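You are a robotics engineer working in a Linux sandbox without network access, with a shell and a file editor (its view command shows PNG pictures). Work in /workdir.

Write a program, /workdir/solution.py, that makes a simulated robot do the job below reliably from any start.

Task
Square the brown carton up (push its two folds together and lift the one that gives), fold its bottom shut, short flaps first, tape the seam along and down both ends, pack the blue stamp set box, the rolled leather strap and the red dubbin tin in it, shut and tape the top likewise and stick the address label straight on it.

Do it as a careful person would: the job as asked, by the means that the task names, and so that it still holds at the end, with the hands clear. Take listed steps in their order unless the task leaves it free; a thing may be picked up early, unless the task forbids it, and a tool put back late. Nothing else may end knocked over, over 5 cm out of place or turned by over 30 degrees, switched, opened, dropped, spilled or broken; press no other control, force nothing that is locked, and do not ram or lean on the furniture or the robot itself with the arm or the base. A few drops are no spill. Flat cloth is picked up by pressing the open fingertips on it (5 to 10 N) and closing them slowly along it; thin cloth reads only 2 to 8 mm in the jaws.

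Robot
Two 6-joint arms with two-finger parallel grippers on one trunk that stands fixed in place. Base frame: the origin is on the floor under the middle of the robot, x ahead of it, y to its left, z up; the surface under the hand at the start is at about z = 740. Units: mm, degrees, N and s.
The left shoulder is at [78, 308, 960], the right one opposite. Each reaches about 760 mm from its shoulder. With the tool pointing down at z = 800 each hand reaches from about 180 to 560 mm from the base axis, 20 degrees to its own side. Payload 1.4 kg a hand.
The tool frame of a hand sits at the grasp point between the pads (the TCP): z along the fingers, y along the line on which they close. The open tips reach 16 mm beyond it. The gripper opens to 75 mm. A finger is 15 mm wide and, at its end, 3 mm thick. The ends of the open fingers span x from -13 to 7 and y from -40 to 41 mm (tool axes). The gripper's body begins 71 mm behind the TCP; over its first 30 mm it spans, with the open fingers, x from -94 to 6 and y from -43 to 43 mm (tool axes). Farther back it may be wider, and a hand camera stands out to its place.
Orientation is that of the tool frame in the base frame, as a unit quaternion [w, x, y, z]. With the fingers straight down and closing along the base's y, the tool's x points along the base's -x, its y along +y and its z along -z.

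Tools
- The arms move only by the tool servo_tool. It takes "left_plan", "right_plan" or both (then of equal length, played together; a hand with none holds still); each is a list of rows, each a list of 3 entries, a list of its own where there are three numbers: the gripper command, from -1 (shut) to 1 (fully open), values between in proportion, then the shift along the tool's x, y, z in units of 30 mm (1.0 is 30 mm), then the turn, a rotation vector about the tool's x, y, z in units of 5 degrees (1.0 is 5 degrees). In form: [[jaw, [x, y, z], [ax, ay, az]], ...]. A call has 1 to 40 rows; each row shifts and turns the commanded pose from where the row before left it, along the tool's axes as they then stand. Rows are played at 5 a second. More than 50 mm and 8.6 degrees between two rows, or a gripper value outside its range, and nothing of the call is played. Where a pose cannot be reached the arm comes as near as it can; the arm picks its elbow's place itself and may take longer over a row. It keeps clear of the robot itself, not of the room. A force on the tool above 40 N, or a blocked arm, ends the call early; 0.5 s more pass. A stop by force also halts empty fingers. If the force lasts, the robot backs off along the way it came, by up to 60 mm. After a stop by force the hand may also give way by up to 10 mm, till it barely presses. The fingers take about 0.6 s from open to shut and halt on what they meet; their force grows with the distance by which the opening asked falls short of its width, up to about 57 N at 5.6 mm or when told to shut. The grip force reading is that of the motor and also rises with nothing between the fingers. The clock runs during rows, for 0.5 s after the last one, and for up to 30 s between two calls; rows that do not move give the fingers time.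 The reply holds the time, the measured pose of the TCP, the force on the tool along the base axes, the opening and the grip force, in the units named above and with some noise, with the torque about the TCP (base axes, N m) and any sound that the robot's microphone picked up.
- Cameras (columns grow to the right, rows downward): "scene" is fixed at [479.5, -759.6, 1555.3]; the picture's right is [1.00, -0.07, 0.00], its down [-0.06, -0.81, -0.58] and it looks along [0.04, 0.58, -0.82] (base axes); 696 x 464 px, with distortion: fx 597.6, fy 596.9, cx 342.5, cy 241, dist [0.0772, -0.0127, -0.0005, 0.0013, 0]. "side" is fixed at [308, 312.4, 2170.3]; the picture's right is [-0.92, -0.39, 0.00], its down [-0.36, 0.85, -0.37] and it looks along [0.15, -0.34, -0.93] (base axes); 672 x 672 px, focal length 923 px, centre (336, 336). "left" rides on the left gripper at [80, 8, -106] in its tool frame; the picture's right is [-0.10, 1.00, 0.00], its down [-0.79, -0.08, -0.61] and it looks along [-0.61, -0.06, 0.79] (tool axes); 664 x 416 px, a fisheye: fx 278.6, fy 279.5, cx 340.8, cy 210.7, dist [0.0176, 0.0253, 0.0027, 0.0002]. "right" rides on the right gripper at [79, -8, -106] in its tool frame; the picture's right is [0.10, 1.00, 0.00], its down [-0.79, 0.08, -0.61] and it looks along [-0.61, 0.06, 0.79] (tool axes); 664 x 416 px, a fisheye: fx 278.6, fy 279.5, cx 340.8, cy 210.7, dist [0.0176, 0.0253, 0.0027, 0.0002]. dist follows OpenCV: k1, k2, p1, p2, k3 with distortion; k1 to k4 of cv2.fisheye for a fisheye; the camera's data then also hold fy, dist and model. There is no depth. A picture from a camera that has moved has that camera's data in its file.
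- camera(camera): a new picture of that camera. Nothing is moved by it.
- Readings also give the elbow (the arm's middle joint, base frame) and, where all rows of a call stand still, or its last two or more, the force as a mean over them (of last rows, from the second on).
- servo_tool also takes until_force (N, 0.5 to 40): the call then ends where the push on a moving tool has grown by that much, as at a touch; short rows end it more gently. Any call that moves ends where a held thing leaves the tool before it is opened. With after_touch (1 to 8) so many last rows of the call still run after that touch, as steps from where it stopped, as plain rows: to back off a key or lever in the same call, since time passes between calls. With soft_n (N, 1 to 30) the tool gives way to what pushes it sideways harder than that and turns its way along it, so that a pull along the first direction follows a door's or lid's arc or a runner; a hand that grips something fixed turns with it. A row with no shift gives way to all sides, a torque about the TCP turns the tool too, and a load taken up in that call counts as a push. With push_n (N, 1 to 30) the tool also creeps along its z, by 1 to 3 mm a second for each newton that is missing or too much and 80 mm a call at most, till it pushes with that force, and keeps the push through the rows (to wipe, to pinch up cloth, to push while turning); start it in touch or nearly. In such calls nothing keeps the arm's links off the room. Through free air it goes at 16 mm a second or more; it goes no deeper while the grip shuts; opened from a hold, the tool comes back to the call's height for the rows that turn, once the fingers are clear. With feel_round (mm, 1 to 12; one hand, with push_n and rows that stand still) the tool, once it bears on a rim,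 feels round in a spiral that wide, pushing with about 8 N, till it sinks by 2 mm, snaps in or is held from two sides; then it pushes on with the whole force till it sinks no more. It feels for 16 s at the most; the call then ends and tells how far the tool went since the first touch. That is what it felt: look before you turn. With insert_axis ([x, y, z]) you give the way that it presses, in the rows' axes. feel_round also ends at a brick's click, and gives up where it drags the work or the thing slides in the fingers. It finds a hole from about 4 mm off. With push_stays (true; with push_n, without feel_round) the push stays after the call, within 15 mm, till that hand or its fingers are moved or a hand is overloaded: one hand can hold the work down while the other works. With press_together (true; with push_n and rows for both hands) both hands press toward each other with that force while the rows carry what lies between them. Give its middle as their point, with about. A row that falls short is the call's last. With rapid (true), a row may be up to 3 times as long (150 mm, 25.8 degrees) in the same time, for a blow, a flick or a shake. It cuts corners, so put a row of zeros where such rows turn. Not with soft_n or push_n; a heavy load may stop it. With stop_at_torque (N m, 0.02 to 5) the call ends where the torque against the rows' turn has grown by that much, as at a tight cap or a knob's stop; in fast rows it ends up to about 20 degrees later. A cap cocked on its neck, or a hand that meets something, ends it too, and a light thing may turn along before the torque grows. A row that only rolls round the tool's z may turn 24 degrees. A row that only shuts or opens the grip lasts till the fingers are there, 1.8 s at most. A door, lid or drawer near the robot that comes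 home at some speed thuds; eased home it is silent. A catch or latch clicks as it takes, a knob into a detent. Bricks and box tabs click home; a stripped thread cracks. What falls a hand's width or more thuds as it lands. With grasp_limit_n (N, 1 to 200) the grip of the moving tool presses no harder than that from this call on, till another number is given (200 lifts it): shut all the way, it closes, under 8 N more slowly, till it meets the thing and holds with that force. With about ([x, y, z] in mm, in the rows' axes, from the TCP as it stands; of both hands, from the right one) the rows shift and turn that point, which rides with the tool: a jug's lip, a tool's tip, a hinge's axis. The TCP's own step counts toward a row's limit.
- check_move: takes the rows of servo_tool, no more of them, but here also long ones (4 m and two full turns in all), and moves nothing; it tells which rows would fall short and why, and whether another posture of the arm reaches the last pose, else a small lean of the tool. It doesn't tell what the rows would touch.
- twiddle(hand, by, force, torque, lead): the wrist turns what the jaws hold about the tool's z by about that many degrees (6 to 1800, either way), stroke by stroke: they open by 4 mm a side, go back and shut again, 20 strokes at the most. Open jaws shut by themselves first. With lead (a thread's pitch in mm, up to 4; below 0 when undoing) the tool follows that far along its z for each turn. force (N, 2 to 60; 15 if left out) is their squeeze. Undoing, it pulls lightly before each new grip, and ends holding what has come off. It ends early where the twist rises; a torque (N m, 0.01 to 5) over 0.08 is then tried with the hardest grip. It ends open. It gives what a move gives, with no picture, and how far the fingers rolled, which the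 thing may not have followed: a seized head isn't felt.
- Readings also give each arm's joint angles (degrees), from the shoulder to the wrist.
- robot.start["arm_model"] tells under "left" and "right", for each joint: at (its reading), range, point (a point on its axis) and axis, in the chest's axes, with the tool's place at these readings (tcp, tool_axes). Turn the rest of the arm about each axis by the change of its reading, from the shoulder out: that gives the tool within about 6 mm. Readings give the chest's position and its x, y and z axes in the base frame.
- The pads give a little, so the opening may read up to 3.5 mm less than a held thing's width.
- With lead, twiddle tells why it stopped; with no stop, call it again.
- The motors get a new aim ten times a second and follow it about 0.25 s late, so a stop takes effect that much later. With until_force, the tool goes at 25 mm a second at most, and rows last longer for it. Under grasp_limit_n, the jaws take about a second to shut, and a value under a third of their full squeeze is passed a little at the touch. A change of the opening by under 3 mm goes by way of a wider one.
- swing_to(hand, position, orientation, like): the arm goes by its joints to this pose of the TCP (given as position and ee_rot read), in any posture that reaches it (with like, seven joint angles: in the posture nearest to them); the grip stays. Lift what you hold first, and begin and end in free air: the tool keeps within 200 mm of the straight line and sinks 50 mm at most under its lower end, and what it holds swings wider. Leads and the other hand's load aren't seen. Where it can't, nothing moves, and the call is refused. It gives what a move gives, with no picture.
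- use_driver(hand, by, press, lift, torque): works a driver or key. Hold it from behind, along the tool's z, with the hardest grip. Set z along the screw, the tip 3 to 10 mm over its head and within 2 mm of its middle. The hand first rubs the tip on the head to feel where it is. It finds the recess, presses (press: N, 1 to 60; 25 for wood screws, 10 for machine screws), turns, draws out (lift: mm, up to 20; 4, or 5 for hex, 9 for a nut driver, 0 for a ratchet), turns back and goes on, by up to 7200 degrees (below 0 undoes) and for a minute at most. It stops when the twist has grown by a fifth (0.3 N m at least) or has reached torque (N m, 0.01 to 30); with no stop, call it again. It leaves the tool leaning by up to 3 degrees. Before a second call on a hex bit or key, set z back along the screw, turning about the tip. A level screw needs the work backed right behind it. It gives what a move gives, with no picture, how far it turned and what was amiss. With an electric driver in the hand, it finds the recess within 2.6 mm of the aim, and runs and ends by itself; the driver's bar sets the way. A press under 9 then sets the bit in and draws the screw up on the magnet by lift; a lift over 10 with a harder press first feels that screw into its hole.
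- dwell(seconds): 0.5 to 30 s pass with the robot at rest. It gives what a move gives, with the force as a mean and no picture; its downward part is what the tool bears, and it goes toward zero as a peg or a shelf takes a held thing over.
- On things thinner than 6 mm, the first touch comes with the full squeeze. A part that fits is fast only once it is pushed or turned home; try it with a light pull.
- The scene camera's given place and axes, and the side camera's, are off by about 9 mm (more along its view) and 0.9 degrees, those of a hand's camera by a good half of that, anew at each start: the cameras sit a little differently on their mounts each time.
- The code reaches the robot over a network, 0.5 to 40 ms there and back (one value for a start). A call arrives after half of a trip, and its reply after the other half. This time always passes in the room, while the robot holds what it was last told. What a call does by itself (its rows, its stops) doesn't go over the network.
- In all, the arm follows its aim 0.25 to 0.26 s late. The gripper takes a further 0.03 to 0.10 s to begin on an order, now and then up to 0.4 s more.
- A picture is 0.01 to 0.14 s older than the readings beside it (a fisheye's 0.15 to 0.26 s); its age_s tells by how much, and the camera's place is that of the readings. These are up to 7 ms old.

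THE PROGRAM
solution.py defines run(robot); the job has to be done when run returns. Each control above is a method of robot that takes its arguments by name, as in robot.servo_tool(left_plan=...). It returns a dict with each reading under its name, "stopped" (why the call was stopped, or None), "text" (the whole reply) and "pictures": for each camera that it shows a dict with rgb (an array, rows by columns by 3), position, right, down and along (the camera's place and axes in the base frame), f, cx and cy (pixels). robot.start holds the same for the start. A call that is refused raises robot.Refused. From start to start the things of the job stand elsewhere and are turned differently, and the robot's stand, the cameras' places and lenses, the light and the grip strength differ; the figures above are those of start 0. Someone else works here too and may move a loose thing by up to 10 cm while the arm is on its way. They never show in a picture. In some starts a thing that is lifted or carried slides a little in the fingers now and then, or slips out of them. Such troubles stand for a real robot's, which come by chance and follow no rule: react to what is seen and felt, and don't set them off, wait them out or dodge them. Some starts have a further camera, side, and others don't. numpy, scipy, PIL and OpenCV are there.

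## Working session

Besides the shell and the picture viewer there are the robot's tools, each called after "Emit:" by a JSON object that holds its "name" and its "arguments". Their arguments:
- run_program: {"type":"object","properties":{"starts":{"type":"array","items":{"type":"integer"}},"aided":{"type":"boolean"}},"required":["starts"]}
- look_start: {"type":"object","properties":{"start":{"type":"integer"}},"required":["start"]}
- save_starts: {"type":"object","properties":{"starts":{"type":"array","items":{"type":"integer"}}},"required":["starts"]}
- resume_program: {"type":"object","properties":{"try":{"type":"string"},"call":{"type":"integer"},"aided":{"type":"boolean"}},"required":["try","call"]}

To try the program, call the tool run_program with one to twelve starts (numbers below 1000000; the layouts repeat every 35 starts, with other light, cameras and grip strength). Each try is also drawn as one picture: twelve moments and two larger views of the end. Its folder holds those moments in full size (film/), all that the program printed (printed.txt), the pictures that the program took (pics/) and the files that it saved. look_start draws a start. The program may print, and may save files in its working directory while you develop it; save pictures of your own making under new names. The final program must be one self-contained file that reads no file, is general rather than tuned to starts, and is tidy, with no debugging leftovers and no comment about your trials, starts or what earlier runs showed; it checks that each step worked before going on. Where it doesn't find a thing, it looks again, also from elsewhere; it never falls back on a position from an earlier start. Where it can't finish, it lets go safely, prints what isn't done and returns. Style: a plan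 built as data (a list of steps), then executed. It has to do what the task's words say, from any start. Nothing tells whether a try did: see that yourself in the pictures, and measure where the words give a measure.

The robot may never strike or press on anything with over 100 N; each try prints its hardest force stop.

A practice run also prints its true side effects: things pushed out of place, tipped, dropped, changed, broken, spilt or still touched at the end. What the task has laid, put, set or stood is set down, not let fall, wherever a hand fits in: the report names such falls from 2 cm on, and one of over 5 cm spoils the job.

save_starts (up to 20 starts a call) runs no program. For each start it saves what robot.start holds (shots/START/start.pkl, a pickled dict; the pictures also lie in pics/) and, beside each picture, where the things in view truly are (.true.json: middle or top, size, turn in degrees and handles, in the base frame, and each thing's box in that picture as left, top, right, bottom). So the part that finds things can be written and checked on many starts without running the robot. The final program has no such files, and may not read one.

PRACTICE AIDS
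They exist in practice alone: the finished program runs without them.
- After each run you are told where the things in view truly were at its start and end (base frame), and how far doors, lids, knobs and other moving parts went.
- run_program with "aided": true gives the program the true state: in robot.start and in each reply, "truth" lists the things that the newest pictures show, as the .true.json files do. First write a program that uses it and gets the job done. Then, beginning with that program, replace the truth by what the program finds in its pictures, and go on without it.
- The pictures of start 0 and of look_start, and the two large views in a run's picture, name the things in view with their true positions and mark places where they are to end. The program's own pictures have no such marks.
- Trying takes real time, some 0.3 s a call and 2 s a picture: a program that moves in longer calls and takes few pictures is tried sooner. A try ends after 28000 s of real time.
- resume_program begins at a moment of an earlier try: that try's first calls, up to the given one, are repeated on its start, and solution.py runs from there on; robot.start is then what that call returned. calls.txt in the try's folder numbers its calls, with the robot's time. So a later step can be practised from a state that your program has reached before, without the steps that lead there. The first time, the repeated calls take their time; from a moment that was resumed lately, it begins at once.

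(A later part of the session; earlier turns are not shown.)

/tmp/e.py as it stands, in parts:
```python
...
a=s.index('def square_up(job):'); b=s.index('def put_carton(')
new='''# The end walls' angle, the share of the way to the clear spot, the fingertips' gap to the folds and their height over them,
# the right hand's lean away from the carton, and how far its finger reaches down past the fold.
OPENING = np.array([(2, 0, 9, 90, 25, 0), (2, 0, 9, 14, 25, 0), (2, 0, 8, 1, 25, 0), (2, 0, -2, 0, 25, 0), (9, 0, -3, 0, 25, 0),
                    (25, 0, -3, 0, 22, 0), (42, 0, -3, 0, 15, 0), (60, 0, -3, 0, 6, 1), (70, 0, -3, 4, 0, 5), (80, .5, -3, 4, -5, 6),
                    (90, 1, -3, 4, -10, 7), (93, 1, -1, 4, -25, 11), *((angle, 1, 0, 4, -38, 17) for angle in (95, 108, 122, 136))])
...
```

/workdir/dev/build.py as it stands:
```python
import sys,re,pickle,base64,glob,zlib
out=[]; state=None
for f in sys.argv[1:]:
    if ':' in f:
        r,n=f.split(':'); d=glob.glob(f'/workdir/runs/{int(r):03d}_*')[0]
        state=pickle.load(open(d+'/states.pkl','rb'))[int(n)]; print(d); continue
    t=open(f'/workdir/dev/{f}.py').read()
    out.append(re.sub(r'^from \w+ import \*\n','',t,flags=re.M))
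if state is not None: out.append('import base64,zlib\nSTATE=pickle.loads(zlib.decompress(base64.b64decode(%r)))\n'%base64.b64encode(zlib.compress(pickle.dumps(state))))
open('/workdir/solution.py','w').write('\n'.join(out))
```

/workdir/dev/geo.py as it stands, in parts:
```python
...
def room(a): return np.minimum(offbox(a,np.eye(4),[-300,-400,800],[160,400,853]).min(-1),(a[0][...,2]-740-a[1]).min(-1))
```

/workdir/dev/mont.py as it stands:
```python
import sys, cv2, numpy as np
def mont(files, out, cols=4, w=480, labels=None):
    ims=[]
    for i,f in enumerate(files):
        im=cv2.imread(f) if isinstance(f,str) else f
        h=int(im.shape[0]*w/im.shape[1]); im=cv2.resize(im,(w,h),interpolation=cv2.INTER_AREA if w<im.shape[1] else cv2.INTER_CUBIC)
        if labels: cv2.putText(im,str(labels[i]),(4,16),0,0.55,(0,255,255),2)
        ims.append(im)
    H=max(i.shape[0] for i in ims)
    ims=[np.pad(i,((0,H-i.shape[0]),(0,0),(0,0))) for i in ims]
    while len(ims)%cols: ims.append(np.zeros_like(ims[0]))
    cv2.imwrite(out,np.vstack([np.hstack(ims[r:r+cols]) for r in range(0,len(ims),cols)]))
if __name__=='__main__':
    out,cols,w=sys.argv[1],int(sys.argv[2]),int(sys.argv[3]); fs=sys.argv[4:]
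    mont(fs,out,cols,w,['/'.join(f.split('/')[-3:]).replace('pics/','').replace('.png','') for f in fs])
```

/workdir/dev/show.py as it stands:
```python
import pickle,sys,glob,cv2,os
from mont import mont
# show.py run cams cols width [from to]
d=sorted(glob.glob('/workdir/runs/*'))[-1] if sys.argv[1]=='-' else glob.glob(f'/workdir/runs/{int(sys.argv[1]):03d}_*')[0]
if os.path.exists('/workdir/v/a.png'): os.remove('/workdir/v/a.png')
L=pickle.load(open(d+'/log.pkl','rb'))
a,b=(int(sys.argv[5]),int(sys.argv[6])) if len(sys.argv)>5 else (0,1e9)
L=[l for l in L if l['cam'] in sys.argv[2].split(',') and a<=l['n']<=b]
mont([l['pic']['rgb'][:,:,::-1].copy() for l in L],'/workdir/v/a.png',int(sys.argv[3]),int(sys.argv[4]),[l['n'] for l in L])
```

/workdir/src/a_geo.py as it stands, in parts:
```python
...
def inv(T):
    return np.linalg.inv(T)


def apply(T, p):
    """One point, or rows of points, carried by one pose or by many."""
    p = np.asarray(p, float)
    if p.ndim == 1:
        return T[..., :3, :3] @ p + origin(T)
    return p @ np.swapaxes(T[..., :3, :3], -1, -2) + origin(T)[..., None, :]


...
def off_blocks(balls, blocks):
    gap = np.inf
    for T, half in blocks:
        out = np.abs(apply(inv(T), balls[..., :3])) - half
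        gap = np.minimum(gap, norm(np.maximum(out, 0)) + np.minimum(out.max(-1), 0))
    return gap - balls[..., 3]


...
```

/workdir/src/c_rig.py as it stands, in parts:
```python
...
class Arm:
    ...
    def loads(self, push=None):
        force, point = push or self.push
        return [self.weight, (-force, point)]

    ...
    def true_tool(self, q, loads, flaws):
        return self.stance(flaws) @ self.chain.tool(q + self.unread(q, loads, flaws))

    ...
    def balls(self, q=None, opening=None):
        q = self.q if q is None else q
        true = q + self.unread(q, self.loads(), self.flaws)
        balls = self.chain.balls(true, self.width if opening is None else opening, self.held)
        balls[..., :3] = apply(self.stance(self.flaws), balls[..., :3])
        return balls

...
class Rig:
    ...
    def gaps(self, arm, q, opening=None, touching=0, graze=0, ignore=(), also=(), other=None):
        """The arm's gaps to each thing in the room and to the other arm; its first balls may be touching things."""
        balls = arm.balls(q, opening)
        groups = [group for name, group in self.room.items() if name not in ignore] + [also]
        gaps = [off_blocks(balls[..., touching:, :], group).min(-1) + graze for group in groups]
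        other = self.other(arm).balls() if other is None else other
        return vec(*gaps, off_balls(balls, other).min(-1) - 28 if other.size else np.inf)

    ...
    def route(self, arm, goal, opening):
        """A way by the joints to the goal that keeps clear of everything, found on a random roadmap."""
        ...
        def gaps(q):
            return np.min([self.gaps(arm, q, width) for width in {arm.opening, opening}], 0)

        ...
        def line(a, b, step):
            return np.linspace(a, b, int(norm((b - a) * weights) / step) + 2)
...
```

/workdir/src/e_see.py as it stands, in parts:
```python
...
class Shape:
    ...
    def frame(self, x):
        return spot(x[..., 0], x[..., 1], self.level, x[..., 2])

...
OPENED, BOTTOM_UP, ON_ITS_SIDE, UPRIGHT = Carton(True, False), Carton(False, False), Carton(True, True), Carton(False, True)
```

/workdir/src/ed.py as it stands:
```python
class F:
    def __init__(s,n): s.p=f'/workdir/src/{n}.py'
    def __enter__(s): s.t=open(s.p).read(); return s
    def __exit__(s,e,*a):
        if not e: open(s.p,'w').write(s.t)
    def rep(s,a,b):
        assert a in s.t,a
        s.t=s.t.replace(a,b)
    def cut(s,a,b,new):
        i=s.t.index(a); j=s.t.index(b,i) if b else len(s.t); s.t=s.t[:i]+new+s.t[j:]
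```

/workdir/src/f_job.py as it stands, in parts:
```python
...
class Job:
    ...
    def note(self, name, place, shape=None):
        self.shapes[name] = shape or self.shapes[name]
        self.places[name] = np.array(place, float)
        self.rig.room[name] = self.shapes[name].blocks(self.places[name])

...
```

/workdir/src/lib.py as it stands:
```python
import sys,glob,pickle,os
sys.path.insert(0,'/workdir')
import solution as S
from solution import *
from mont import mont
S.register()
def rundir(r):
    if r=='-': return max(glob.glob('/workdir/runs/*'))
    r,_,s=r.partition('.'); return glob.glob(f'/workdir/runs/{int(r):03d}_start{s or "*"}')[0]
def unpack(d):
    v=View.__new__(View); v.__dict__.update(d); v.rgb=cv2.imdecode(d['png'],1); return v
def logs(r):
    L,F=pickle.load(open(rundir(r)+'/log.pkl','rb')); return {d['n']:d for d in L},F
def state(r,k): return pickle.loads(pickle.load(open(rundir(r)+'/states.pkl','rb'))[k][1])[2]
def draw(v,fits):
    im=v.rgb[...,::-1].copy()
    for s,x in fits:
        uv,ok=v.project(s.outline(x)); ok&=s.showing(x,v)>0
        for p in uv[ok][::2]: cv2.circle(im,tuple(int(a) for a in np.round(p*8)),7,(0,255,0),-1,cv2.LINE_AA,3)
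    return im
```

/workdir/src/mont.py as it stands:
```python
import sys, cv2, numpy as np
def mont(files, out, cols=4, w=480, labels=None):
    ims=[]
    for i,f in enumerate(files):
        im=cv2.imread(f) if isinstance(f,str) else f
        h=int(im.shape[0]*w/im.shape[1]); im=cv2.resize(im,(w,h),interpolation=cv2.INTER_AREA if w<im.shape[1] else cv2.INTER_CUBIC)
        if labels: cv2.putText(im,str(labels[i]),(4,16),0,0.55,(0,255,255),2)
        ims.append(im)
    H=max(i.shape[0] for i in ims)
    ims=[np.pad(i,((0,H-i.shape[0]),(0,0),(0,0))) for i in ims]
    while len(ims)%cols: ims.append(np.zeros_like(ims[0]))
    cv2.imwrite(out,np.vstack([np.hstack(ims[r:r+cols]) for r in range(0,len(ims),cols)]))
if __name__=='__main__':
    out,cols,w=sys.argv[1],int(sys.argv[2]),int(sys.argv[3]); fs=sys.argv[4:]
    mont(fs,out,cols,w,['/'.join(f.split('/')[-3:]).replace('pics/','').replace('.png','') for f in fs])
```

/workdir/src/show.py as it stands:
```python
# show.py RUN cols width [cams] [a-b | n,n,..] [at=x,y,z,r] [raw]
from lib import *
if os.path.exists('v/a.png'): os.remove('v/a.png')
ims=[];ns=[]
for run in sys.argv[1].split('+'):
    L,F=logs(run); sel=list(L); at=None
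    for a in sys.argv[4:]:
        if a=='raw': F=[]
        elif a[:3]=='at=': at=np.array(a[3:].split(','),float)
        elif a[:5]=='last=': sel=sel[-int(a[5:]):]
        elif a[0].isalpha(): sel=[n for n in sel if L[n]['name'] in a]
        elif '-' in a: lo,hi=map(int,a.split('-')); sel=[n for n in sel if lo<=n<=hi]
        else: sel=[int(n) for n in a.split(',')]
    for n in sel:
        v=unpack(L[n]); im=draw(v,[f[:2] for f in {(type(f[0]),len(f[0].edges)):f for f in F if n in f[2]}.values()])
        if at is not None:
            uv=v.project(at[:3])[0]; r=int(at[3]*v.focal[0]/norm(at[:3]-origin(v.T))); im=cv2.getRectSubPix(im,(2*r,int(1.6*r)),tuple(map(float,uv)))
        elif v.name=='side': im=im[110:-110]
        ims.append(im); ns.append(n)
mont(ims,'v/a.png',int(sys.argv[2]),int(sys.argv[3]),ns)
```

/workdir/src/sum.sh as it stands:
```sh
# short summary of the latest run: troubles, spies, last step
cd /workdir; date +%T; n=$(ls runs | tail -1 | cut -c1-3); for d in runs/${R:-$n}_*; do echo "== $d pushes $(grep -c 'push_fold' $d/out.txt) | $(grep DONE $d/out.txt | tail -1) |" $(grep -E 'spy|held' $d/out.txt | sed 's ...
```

Emit:
{"name": "run_program", "arguments": {"starts": [2,12], "aided": true}}

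```text
start 2: the program ran to its end; ended at 444 s after 284 calls; force stops 0; side effects: none; picture: runs/060_start2/film.png
truly, at the start (base frame, mm): brown carton middle [387.0, -133.0, 742.0], turned -70.0 degrees; blue stamp set box middle [369.0, 128.0, 762.0], turned -89.0 degrees; brown carton inside top [345.0, -148.0, 828.0], turned -70.0 degrees; rolled leather strap middle [280.0, 169.0, 760.0], turned -89.0 degrees; red dubbin tin middle [282.0, 83.0, 764.0], turned -89.0 degrees; address label middle [488.0, 91.0, 815.0], turned -84.0 degrees; brown carton left bottom flap middle [290.0, -130.0, 749.0], turned to 0.0 degrees (shut 90.0, open 0.0); brown carton front bottom flap middle [298.0, -165.0, 742.0], turned to 0.0 degrees (shut 90.0, open 0.0); brown carton left wall middle [375.0, -100.0, 749.0], turned to 2.0 degrees (shut 90.0, open 0.0); brown carton back bottom flap middle [356.0, -324.0, 752.0], turned to 0.0 degrees (shut 90.0, open 0.0); brown carton left top flap middle [459.0, -69.0, 749.0], turned to 0.0 degrees (shut 90.0, open 0.0); brown carton back wall middle [444.0, -292.0, 752.0], turned to 178.0 degrees (shut 90.0, open 0.0); brown carton front top flap middle [475.0, -101.0, 742.0], turned to 0.0 degrees (shut 90.0, open 0.0); brown carton right bottom flap middle [372.0, -356.0, 745.0], turned to -0.0 degrees (shut 90.0, open 0.0); brown carton right wall middle [456.0, -326.0, 745.0], turned to 2.0 degrees (shut 90.0, open 0.0); brown carton back top flap middle [533.0, -261.0, 752.0], turned to 0.0 degrees (shut 90.0, open 0.0)
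truly, at the end (base frame, mm): brown carton middle [453.0, -371.0, 876.0], turned -31.0 degrees; blue stamp set box middle [369.0, 128.0, 762.0], turned -89.0 degrees; brown carton inside top [497.0, -296.0, 921.0], turned -31.0 degrees; rolled leather strap middle [280.0, 169.0, 760.0], turned -89.0 degrees; red dubbin tin middle [282.0, 83.0, 764.0], turned -89.0 degrees; address label middle [488.0, 91.0, 815.0], turned -84.0 degrees; brown carton front bottom flap middle [453.0, -371.0, 970.0], turned to 0.1 degrees (shut 90.0, open 0.0); brown carton left bottom flap middle [394.0, -235.0, 966.0], turned to -1.3 degrees (shut 90.0, open 0.0); brown carton left wall middle [395.0, -235.0, 876.0], turned to 88.0 degrees (shut 90.0, open 0.0); red tape gun middle [408.0, -571.0, 769.0], turned 43.0 degrees; brown carton front top flap middle [453.0, -371.0, 783.0], turned to 0.2 degrees (shut 90.0, open 0.0); brown carton left top flap middle [395.0, -235.0, 787.0], turned to -0.3 degrees (shut 90.0, open 0.0); brown carton right bottom flap middle [605.0, -361.0, 966.0], turned to -1.4 degrees (shut 90.0, open 0.0); brown carton right wall middle [605.0, -360.0, 876.0], turned to 88.0 degrees (shut 90.0, open 0.0); brown carton back bottom flap middle [547.0, -224.0, 970.0], turned to -1.5 degrees (shut 90.0, open 0.0); brown carton back wall middle [546.0, -224.0, 876.0], turned to 92.0 degrees (shut 90.0, open 0.0)
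truly, parts that move: brown carton left bottom flap turns from 90 (shut) to 0 (open) degrees: 0 at the start, -1.5 to 0 on the way, -1.3 at the end; brown carton front bottom flap turns from 90 (shut) to 0 (open) degrees: 0 at the start, 0 to 0.1 on the way, 0.1 at the end; brown carton left wall turns from 90 (shut) to 0 (open) degrees: 2 at the start, 2 to 135 on the way, 88 at the end; brown carton back bottom flap turns from 90 (shut) to 0 (open) degrees: 0 at the start, -1.7 to 0 on the way, -1.5 at the end; brown carton left top flap turns from 90 (shut) to 0 (open) degrees: 0 at the start, -0.4 to 0.1 on the way, -0.3 at the end; brown carton back wall turns from 90 (shut) to 0 (open) degrees: 178 at the start, 45 to 178 on the way, 92 at the end; brown carton front top flap turns from 90 (shut) to 0 (open) degrees: 0 at the start, -0.6 to 7.7 on the way, 0.2 at the end; brown carton right bottom flap turns from 90 (shut) to 0 (open) degrees: -0 at the start, -2.1 to 8.8 on the way, -1.4 at the end

start 12: the program ran to its end; ended at 334 s after 213 calls; force stops 0; side effects: none; picture: runs/060_start12/film.png
truly, at the start (base frame, mm): brown carton middle [434.0, -118.0, 742.0], turned -106.0 degrees; blue stamp set box middle [415.0, 169.0, 762.0], turned -93.0 degrees; brown carton inside top [391.0, -106.0, 828.0], turned -106.0 degrees; rolled leather strap middle [330.0, 217.0, 760.0], turned -93.0 degrees; red dubbin tin middle [325.0, 131.0, 764.0], turned -93.0 degrees; address label middle [559.0, 151.0, 815.0], turned -128.0 degrees; brown carton left bottom flap middle [357.0, -60.0, 749.0], turned to 0.0 degrees (shut 90.0, open 0.0); brown carton front bottom flap middle [344.0, -92.0, 742.0], turned to 0.0 degrees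 (shut 90.0, open 0.0); brown carton back bottom flap middle [298.0, -256.0, 752.0], turned to 0.0 degrees (shut 90.0, open 0.0); brown carton left wall middle [444.0, -84.0, 749.0], turned to 2.0 degrees (shut 90.0, open 0.0); brown carton back wall middle [389.0, -281.0, 752.0], turned to 178.0 degrees (shut 90.0, open 0.0); brown carton left top flap middle [530.0, -108.0, 749.0], turned to 0.0 degrees (shut 90.0, open 0.0); brown carton front top flap middle [525.0, -143.0, 742.0], turned to 0.0 degrees (shut 90.0, open 0.0); prize tray middle [370.0, 172.0, 746.0], turned -93.0 degrees; brown carton back top flap middle [479.0, -306.0, 752.0], turned to 0.0 degrees (shut 90.0, open 0.0); label feeder middle [580.0, 135.0, 777.0], turned -128.0 degrees
truly, at the end (base frame, mm): brown carton middle [418.0, -426.0, 876.0], turned -20.0 degrees; blue stamp set box middle [415.0, 169.0, 762.0], turned -93.0 degrees; brown carton inside top [448.0, -344.0, 921.0], turned -20.0 degrees; rolled leather strap middle [330.0, 217.0, 760.0], turned -93.0 degrees; red dubbin tin middle [325.0, 131.0, 764.0], turned -93.0 degrees; address label middle [559.0, 151.0, 815.0], turned -128.0 degrees; brown carton front bottom flap middle [419.0, -426.0, 970.0], turned to 0.1 degrees (shut 90.0, open 0.0); brown carton left bottom flap middle [337.0, -304.0, 966.0], turned to 0.5 degrees (shut 90.0, open 0.0); brown carton left wall middle [337.0, -304.0, 876.0], turned to 87.2 degrees (shut 90.0, open 0.0); brown carton front top flap middle [418.0, -426.0, 783.0], turned to 0.0 degrees (shut 90.0, open 0.0); brown carton left top flap middle [337.0, -304.0, 787.0], turned to 0.0 degrees (shut 90.0, open 0.0); red tape gun middle [405.0, -563.0, 769.0], turned 42.0 degrees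; brown carton back bottom flap middle [484.0, -266.0, 970.0], turned to 1.5 degrees (shut 90.0, open 0.0); brown carton right bottom flap middle [567.0, -387.0, 966.0], turned to -1.3 degrees (shut 90.0, open 0.0); brown carton back wall middle [485.0, -265.0, 876.0], turned to 92.8 degrees (shut 90.0, open 0.0); brown carton right wall middle [566.0, -387.0, 876.0], turned to 87.2 degrees (shut 90.0, open 0.0)
truly, parts that move: brown carton left bottom flap turns from 90 (shut) to 0 (open) degrees: 0 at the start, 0 to 0.5 on the way, 0.5 at the end; brown carton front bottom flap turns from 90 (shut) to 0 (open) degrees: 0 at the start, 0 to 0.1 on the way, 0.1 at the end; brown carton back bottom flap turns from 90 (shut) to 0 (open) degrees: 0 at the start, 0 to 1.5 on the way, 1.5 at the end; brown carton left wall turns from 90 (shut) to 0 (open) degrees: 2 at the start, 2 to 135 on the way, 87.2 at the end; brown carton back wall turns from 90 (shut) to 0 (open) degrees: 178 at the start, 45 to 178 on the way, 92.8 at the end; brown carton left top flap turns from 90 (shut) to 0 (open) degrees: 0 at the start, 0 to 0 on the way, 0 at the end; brown carton front top flap turns from 90 (shut) to 0 (open) degrees: 0 at the start, -0.6 to 1.4 on the way, 0 at the end; brown carton back top flap turns from 90 (shut) to 0 (open) degrees: 0 at the start, 0 to 1.5 on the way, 0.5 at the end
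```

```bash
cd /workdir; sh src/sum.sh
```

```text
00:31:16
== runs/060_start12 pushes 2 | DONE 3 stand the carton bottom up call 126 t=193 |
33:  see 140 carton 490,-262,26,0,-1,5,-2,3 ev 27 NO | 412,-312,896 y-62 t90 lw=88
34:  see 140 carton 498,-280,26,13,2,6,2,2 ev 34 NO | 412,-312,896 y-62 t90 lw=88
35:  see 140 carton 488,-265,27,2,3,28,20,-27 ev 32 NO | 412,-312,896 y-62 t90 lw=88
36:  see 147 carton 491,-248,19,-14,1,6,-2,-4 ev 22 NO | 419,-425,876 y-20 t90 lw=87
38:Could not fold the bottom shut: the right hand has no room to work.
40:Could not fold the bottom shut: the right hand has no room to work.
42:Could not fold the bottom shut: the right hand has no room to work.
44:Could not fold the bottom shut: the right hand has no room to work.
== runs/060_start2 pushes 2 | DONE 3 stand the carton bottom up call 129 t=196 |
33:  see 143 carton 472,-265,38,-1,1,0,-4,-1 ev 32 NO | 416,-349,891 y-49 t90 rbf=-2
35:Could not fold the bottom shut: the right hand has no room to work.
39:  see 187 carton 484,-261,27,-4,3,3,-4,7 ev 40 NO | 413,-312,898 y-63 t90
40:  see 187 carton 492,-274,27,5,3,-1,-1,1 ev 41 NO | 413,-312,898 y-63 t90
41:  see 187 carton 485,-261,28,-5,-1,56,38,-25 ev 36 NO | 413,-312,898 y-63 t90
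42:  see 194 carton 487,-261,37,-12,0,2,0,-3 ev 24 NO | 417,-363,876 y-36 t90
44:Could not fold the bottom shut: the right hand has no room to work.
48:  see 238 carton 482,-257,26,-4,-1,3,0,3 ev 36 NO | 412,-311,899 y-64 t90
```

```bash
cd /workdir; sed -n 26,33p runs/060_start12/out.txt | cut -c1-120; sed -n 29,33p runs/060_start2/out.txt | cut -c1-120; python3 src/show.py 60.12 4 400 129-140
```

```text
  see 86 tape gun 513,-474,-28 ev 88,97 
DONE 2 lay the tape gun ready call 94 t=147
  see 101 carton 435,-213,4,-1,0,0,2,2 ev 74  | 430,-211,742 y-86 t0
  see 108 carton 434,-212,3,-1,6,5,-3,1 ev 62  | 430,-211,742 y-86 t0
  see 125 carton 468,-241,27,-1,0,3,-1,-2 ev 63 18  | 387,-282,876 y-62 t90
DONE 3 stand the carton bottom up call 126 t=193
  see 133 carton 469,-241,26,-2,2,3,-1,-2 ev 56  | 387,-282,876 y-62 t90
  see 140 carton 490,-262,26,0,-1,5,-2,3 ev 27 NO | 412,-312,896 y-62 t90 lw=88
  see 111 carton 435,-231,20,-1,0,2,-1,0 ev 71  | 437,-235,742 y-70 t0
  see 128 carton 472,-240,27,2,-1,1,1,0 ev 67 13  | 398,-283,876 y-63 t90
DONE 3 stand the carton bottom up call 129 t=196
  see 136 carton 472,-240,28,1,-1,1,1,0 ev 69  | 398,-283,876 y-63 t90
  see 143 carton 472,-265,38,-1,1,0,-4,-1 ev 32 NO | 416,-349,891 y-49 t90 rbf=-2
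```

View /workdir/v/a.png

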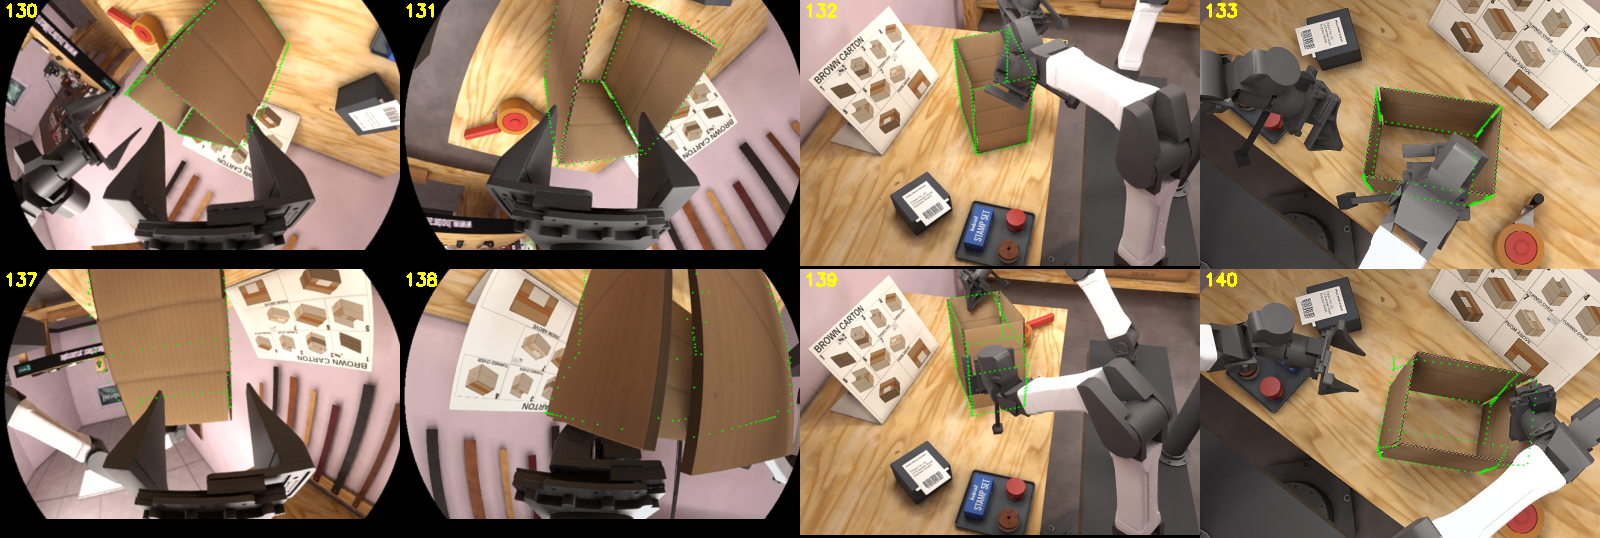

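```bash
cd /workdir/src; cat > t4.py <<'EOF'
from lib import *
L,F=logs('60.12'); job=state('60.12',4); rig,r=job.rig,job.right
job.shapes['carton']=BOTTOM_UP; job.note('carton',[f for f in F if 133 in f[2]][0][1])
q0,q1=L[131]['posture'][0],L[138]['posture'][0]; job.left.q=L[137]['posture'][0]
r.q=q0; r.goal=r.here; r.opening=75; goal=r.true_tool(q1,r.loads(),r.flaws)
def g(q,w):
    G=np.array([off_blocks(r.balls(q,w),[b]) for b in rig.room['carton']]); k=np.unravel_index(G.argmin(),G.shape); return f'{G.min():.0f}(p{k[0]},b{k[1]})'
print(g(q0,75),g(q1,0),g(q1,75))
way=rig.route(r,goal,0); print([g(q,0) for q in way[::6]])
print(apply(inv(job.frame('carton')),r.balls(q1,0)[[0,21,22],:3]))
EOF
python3 t4.py
```

```text
30(p6,b1) 23(p7,b4) -12(p7,b2)
['38(p6,b0)', '44(p6,b0)', '52(p6,b0)', '59(p6,b0)', '66(p6,b0)', '74(p6,b0)', '81(p6,b0)', '89(p6,b0)', '94(p7,b0)', '84(p7,b0)', '69(p7,b0)', '54(p7,b0)', '38(p7,b0)', '23(p7,b0)', '8(p7,b0)', '-1(p7,b0)', '8(p7,b2)', '17(p7,b2)']
[[  30.6 -155.2  100.3]
 [-106.1 -210.4  124.9]
 [ -67.1 -196.8  154.8]]
```

```bash
cd /workdir/src && python3 - <<'EOF'
from ed import F
with F('c_rig') as f:
    f.rep("return np.min([self.gaps(arm, q, width) for width in {arm.opening, opening}], 0)","return np.concatenate([self.gaps(arm, q, width) for width in sorted({arm.opening, opening})], -1)")
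    f.rep("line(nodes[i], nodes[j], 18)","line(nodes[i], nodes[j], 12)")
EOF
cd ..; python3 src/build.py from=60.12:4 retry=1; cd src; python3 t4.py
```

```text
resume 060_start12 126
30(p6,b1) 23(p7,b4) -12(p7,b2)
['37(p6,b0)', '39(p6,b0)', '42(p6,b0)', '45(p6,b0)', '49(p6,b0)', '53(p6,b0)', '57(p7,b0)', '45(p7,b0)', '39(p7,b0)', '43(p7,b0)', '55(p7,b0)', '63(p7,b0)', '55(p7,b0)', '48(p7,b0)', '42(p7,b0)', '37(p7,b0)', '32(p7,b2)', '28(p7,b2)', '25(p7,b2)', '23(p7,b4)']
[[  30.6 -155.2  100.3]
 [-106.1 -210.4  124.9]
 [ -67.1 -196.8  154.8]]
```

Emit:
{"name": "resume_program", "arguments": {"try": "060_start12", "call": 126, "aided": true}}

```text
start 12: the program ran to its end; ended at 1029 s after 566 calls; force stops 0; side effects: red dubbin tin was let fall 3 cm into its place; picture: runs/061_start12/film.png
truly, at the start (base frame, mm): brown carton middle [434.0, -118.0, 742.0], turned -106.0 degrees; blue stamp set box middle [415.0, 169.0, 762.0], turned -93.0 degrees; brown carton inside top [391.0, -106.0, 828.0], turned -106.0 degrees; rolled leather strap middle [330.0, 217.0, 760.0], turned -93.0 degrees; red dubbin tin middle [325.0, 131.0, 764.0], turned -93.0 degrees; address label middle [559.0, 151.0, 815.0], turned -128.0 degrees; brown carton left bottom flap middle [357.0, -60.0, 749.0], turned to 0.0 degrees (shut 90.0, open 0.0); brown carton front bottom flap middle [344.0, -92.0, 742.0], turned to 0.0 degrees (shut 90.0, open 0.0); brown carton back bottom flap middle [298.0, -256.0, 752.0], turned to 0.0 degrees (shut 90.0, open 0.0); brown carton left wall middle [444.0, -84.0, 749.0], turned to 2.0 degrees (shut 90.0, open 0.0); brown carton back wall middle [389.0, -281.0, 752.0], turned to 178.0 degrees (shut 90.0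, open 0.0); brown carton left top flap middle [530.0, -108.0, 749.0], turned to 0.0 degrees (shut 90.0, open 0.0); brown carton front top flap middle [525.0, -143.0, 742.0], turned to 0.0 degrees (shut 90.0, open 0.0); prize tray middle [370.0, 172.0, 746.0], turned -93.0 degrees; brown carton back top flap middle [479.0, -306.0, 752.0], turned to 0.0 degrees (shut 90.0, open 0.0); label feeder middle [580.0, 135.0, 777.0], turned -128.0 degrees
truly, at the end (base frame, mm): brown carton middle [585.0, -239.0, 792.0], turned -57.0 degrees; address label middle [479.0, -311.0, 845.0], turned -147.0 degrees; brown carton back wall middle [440.0, -335.0, 792.0], turned to 90.6 degrees (shut 90.0, open 0.0); red tape gun middle [406.0, -564.0, 769.0], turned 42.0 degrees; brown carton back top flap middle [477.0, -311.0, 843.0], turned to 89.8 degrees (shut 90.0, open 0.0); brown carton right top flap middle [555.0, -353.0, 839.0], turned to 89.7 degrees (shut 90.0, open 0.0); brown carton left top flap middle [470.0, -220.0, 839.0], turned to 89.7 degrees (shut 90.0, open 0.0); brown carton back bottom flap middle [477.0, -311.0, 742.0], turned to 90.0 degrees (shut 90.0, open 0.0); prize tray middle [370.0, 172.0, 746.0], turned -93.0 degrees; brown carton front top flap middle [549.0, -262.0, 843.0], turned to 89.9 degrees (shut 90.0, open 0.0); brown carton right wall middle [579.0, -389.0, 792.0], turned to 89.4 degrees (shut 90.0, open 0.0); brown carton left wall middle [446.0, -184.0, 792.0], turned to 89.4 degrees (shut 90.0, open 0.0); brown carton front bottom flap middle [549.0, -262.0, 742.0], turned to 90.0 degrees (shut 90.0, open 0.0)
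truly, parts that move: brown carton left bottom flap turns from 90 (shut) to 0 (open) degrees: 0 at the start, 0 to 94.4 on the way, 89.7 at the end; brown carton front bottom flap turns from 90 (shut) to 0 (open) degrees: 0 at the start, 0 to 90.3 on the way, 90 at the end; brown carton back bottom flap turns from 90 (shut) to 0 (open) degrees: 0 at the start, 0 to 90.3 on the way, 90 at the end; brown carton left wall turns from 90 (shut) to 0 (open) degrees: 2 at the start, 2 to 135 on the way, 89.4 at the end; brown carton back wall turns from 90 (shut) to 0 (open) degrees: 178 at the start, 45 to 178 on the way, 90.6 at the end; brown carton left top flap turns from 90 (shut) to 0 (open) degrees: 0 at the start, 0 to 92.6 on the way, 89.7 at the end; brown carton front top flap turns from 90 (shut) to 0 (open) degrees: 0 at the start, -3.8 to 90.3 on the way, 89.9 at the end; brown carton back top flap turns from 90 (shut) to 0 (open) degrees: 0 at the start, -0.2 to 90.3 on the way, 89.8 at the end
```

```bash
cd /workdir; sh src/sum.sh
```

```text
00:48:29
== runs/061_start12 pushes 0 | DONE 14 see that the label sits straight call 649 t=977 | [-0.6 0.3 -0.3 0. -0.1 0. ]; tape 0,1,1,1,1,1 0,1,1,1,1,1; p 184; p 62; p 92; [-1.6 -0.1 0.3 0. -2.8 0. ]; tape 0,1,1,1,1,1 0,1,1,1,1,0; [-0.8 0.3 -0.3 0. -0.1 0. ]; tape 0,1,1,1,1,1 0,1,1,1,1,1; label 0.97 4,2,1,0,0,-1;
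42:Could not tape the top: the tape does not cover the seam and both ends.
58:Could not put the tape gun back: the left hand has no room to work.
59:Could not put the tape gun back: the left hand has no room to work.
60:Could not put the tape gun back: the left hand has no room to work.
61:Could not put the tape gun back: the left hand has no room to work.
62:Could not put the tape gun back: the left hand has no room to work.
63:FAIL 687 Failed('gave up') ['require:23']
```

View /workdir/runs/061_start12/film.png

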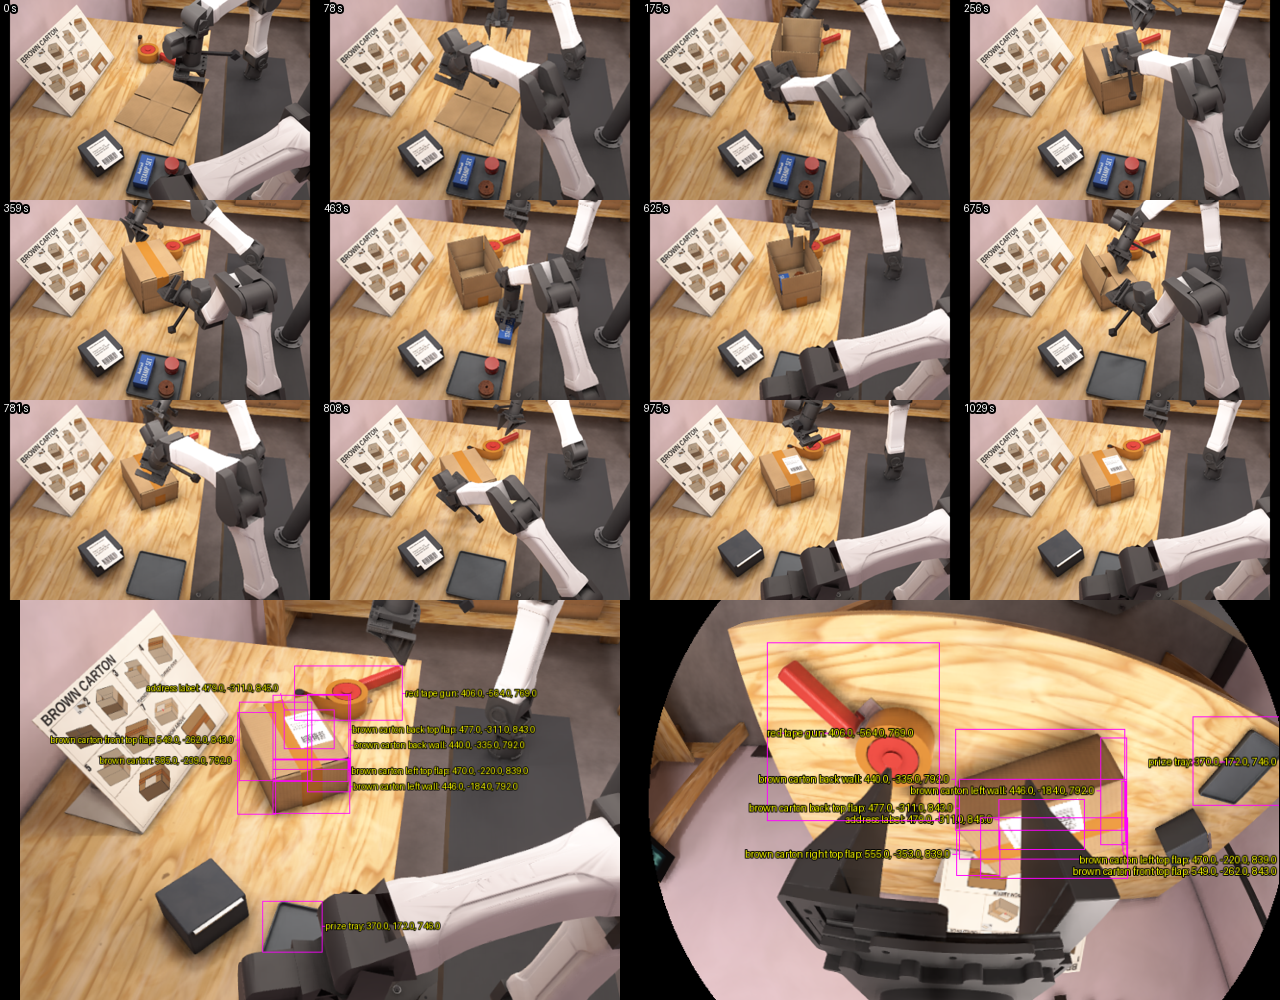

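```bash
cd /workdir; sed -n 14,57p runs/061_start12/out.txt | cut -c1-100
```

```text
  see 261 carton 467,-273,8,-2,0,1,2,1 ev 16 75  | 462,-267,915 y-81 t180 lw=87
DONE 6 lay the carton on its side call 262 t=385
  see 269 carton 467,-273,9,-2,0,1,1,2 ev 71  | 462,-267,915 y-81 t180 lw=87
  see 276 carton 467,-273,8,-2,0,1,1,2 ev 64  | 462,-267,915 y-81 t180 lw=87
  see 293 carton 475,-271,27,-5,2,1,-1,0 ev 58 26  | 545,-228,792 y-61 t90 lw=87
DONE 7 stand the carton upright call 294 t=429
  see 300 stamp set box 424,167,-3 ev 89,96 
  see 324 stamp set box 299,-39,-3 ev 67,95 
  spy packed 345 184 184
DONE 8 pack the stamp set box call 346 t=510
  see 352 leather strap 338,218,0 ev 89,76 89,76 24,93 
  see 375 leather strap 286,-60,145 ev 76,89 
  spy packed 396 62 62
DONE 9 pack the leather strap call 397 t=584
  see 403 dubbin tin 336,127,0 ev 77,96 
  spy packed 421 92 92
DONE 10 pack the dubbin tin call 422 t=625
  see 429 carton 478,-271,27,-3,0,1,2,1 ev 64  | 548,-227,792 y-63 t90 lw=87
  see 436 carton 478,-271,27,-3,0,1,0,-1 ev 69  | 548,-227,792 y-63 t90 lw=87
  see 466 carton 498,-267,35,0,22,90,90,90 ev 47  | 565,-214,792 y-54 t90 ftf=21
DONE 11 fold the top shut call 474 t=688
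  see 480 carton 500,-268,35,0,86,93,93,88 ev 76  | 564,-214,792 y-54 t90
  see 485 tape gun 410,-566,41 ev 87,92 
  held 493 [-1.6 -0.1  0.3  0.  -2.8  0. ]
    497 heard snap, rip, rip
    511 heard snap
  see 527 carton 502,-270,35,-1,85,93,92,88 ev 54  | 567,-216,792 y-54 t90
  spy tape 0,1,1,1,1,1 0,1,1,1,1,0
Could not tape the top: the tape does not cover the seam and both ends.
  see 536 carton 512,-287,34,-1,87,97,89,90 ev 56  | 577,-234,792 y-55 t90
  see 541 tape gun 411,-567,45 ev 87,96 
  see 546 tape gun 411,-566,45 ev 83,96 
  held 554 [-0.8  0.3 -0.3  0.  -0.1  0. ]
    559 heard snap, rip, rip
    573 heard rip, snap
  see 589 carton 518,-290,32,-1,87,97,87,88 ev 58  | 586,-239,792 y-57 t90
  spy tape 0,1,1,1,1,1 0,1,1,1,1,1
DONE 12 tape the top call 590 t=894
  see 597 carton 518,-290,32,-1,88,96,88,87 ev 50  | 586,-239,792 y-57 t90
  see 603 label 568,147,-38 ev 95,95 
DONE 13 stick the label on call 642 t=968
  see 648 carton 518,-289,32,-1,88,96,89,87 ev 68  | 585,-239,792 y-57 t90
  spy label 0.97 4,2,1,0,0,-1
DONE 14 see that the label sits straight call 649 t=977
```

```bash
cd /workdir; grep -H "heard" runs/04[5-9]*/out.txt runs/05*/out.txt | grep snap | cut -c6-70 | tr -s ' ' | tr '\n' ';'; python3 src/show.py 61 4 400 524,525,526,527,586,587,588,589 raw at=500,-270,800,190
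```

```text
045_start1/out.txt: 557 heard snap, rip, rip;045_start1/out.txt: 571 heard snap;048_start0/out.txt: 204 heard snap;048_start10/out.txt: 212 heard snap;048_start10/out.txt: 529 heard snap, rip, rip;048_start10/out.txt: 543 heard snap;048_start2/out.txt: 209 heard snap;057_start12/out.txt: 279 heard snap;059_start12/out.txt: 216 heard snap;
```

View /workdir/v/a.png

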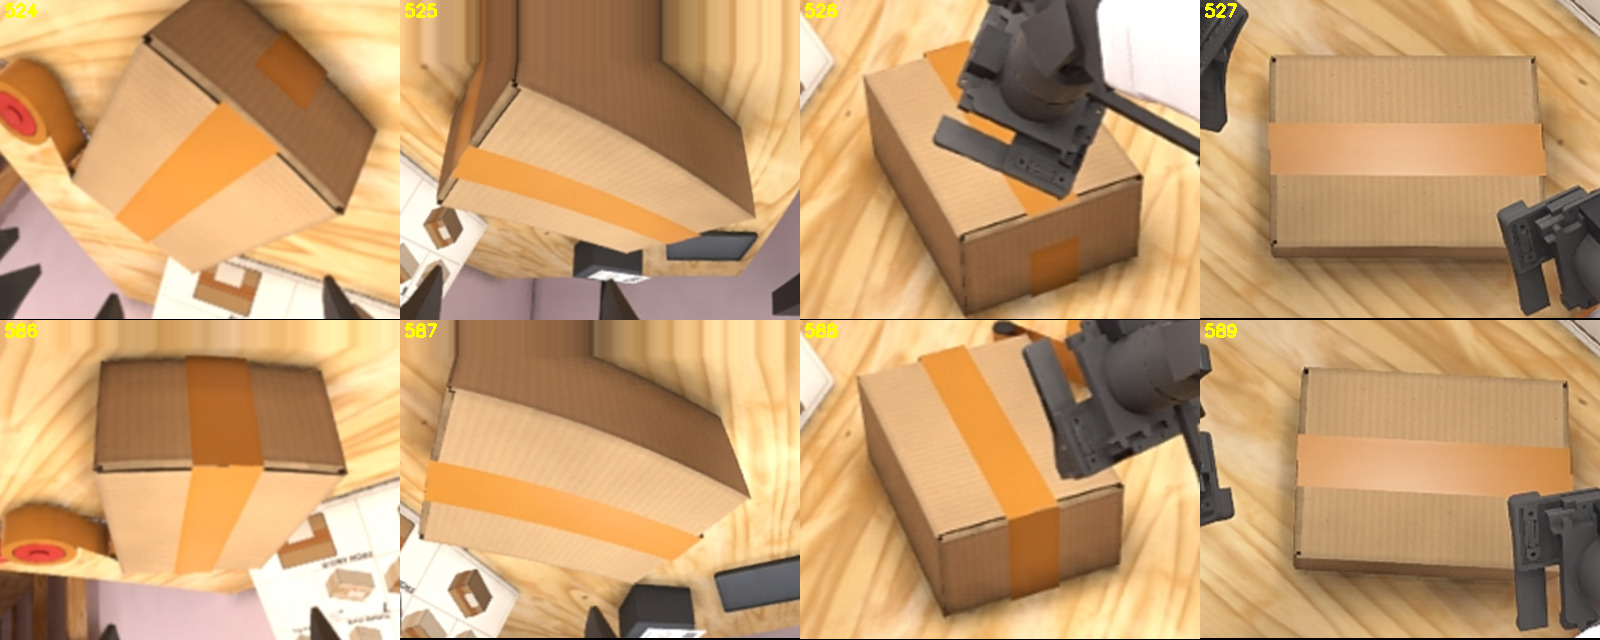

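```bash
cd /workdir; python3 src/show.py 61 5 320 right 525-646 raw at=573,-378,792,90; cat runs/061_start12/calls.txt | sed -n 366,388p | tr '\n' ';'
```

```text
366 540.5 s servo_tool;367 541.2 s servo_tool;368 542.8 s servo_tool;369 544.5 s servo_tool;370 549.1 s servo_tool;371 552.2 s servo_tool;372 553.2 s dwell;373 553.2 s camera;374 553.3 s camera;375 553.3 s camera;376 555.0 s servo_tool;377 555.8 s servo_tool;378 557.1 s servo_tool;379 557.8 s servo_tool;380 560.8 s servo_tool;381 562.5 s servo_tool;382 566.6 s servo_tool;383 567.3 s servo_tool;384 570.3 s servo_tool;385 571.0 s servo_tool;386 571.8 s servo_tool;387 572.5 s servo_tool;388 573.4 s servo_tool;
```

View /workdir/v/a.png

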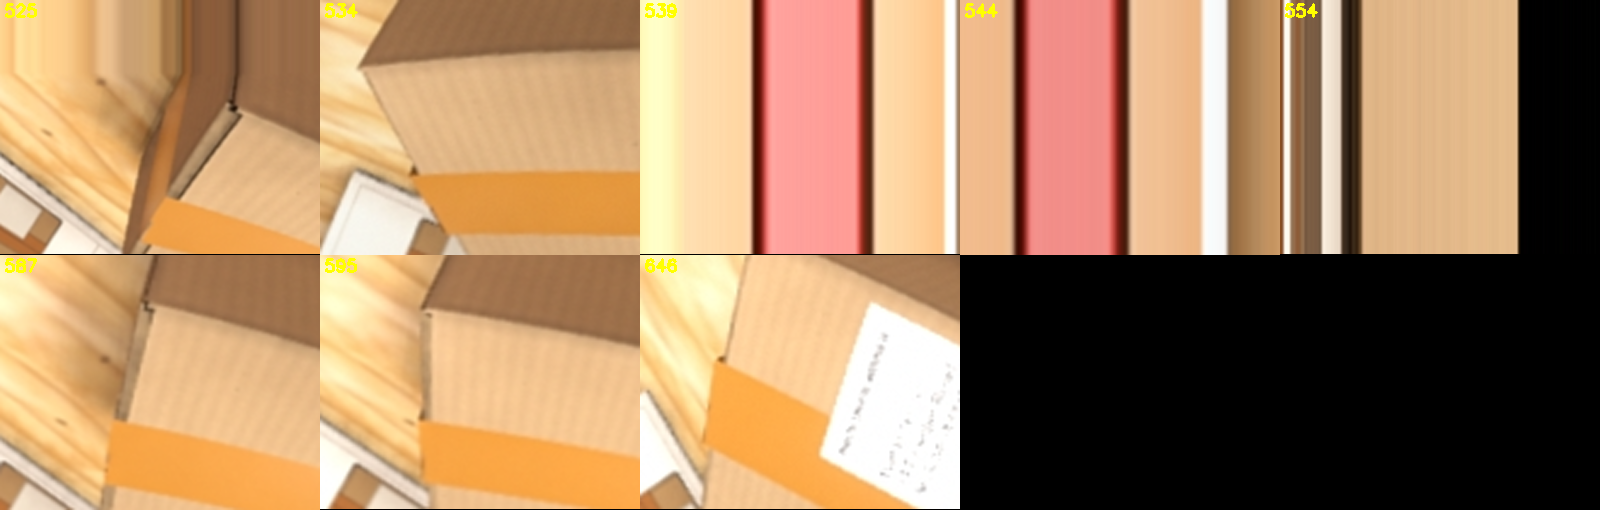

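```bash
cd /workdir/src; python3 - <<'EOF'
from lib import *
best=[]
for run in ('60.12','61','60.2'):
    L,F=logs(run)
    for n,d in L.items():
        if d['name']=='right':
            v=unpack(d); w=((v.rgb.min(-1)>190)&(np.ptp(v.rgb.astype(int),axis=-1)<25)).mean(); best.append((w,run,n,v))
best.sort(key=lambda b:-b[0]); print([b[:3] for b in best[:3]])
L,F=logs('60.12'); v=unpack(L[132]); im=cv2.resize(v.rgb[10:270,0:280,::-1],None,fx=3,fy=3,interpolation=cv2.INTER_CUBIC)
cv2.imwrite('/workdir/v/a.png',im)
EOF
```

```text
[(np.float64(0.08999942075996292), '61', 138), (np.float64(0.07840737951807229), '61', 434), (np.float64(0.07784624073215941), '61', 646)]
```

View /workdir/v/a.png

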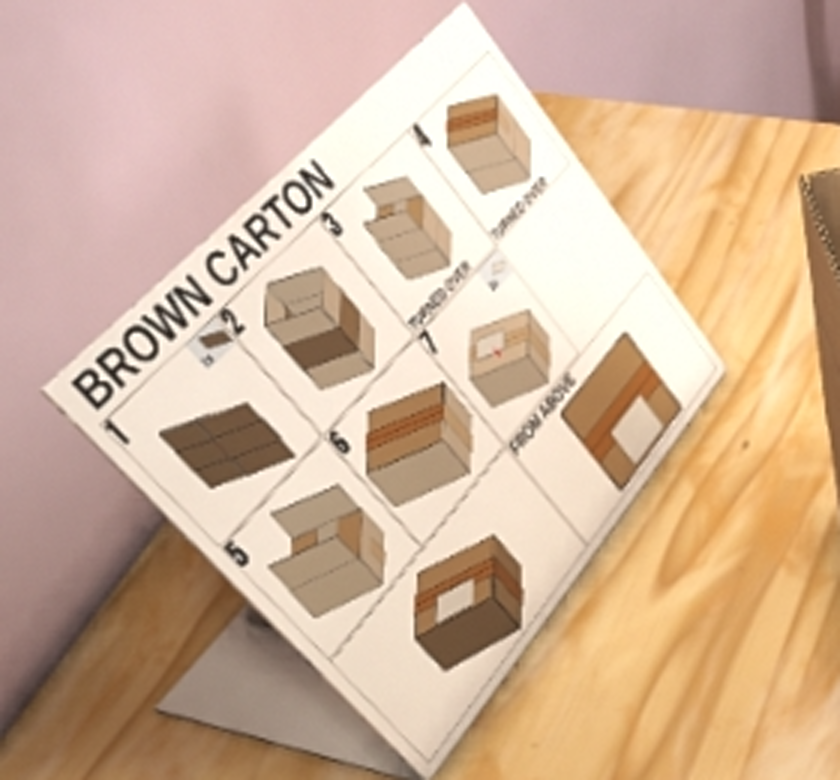

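```bash
cd /workdir; python3 src/show.py 61 3 500 345,396,421 raw at=478,-271,760,170; python3 src/build.py from=61:10 last=12 trace=10-12
```

```text
resume 061_start12 397
```

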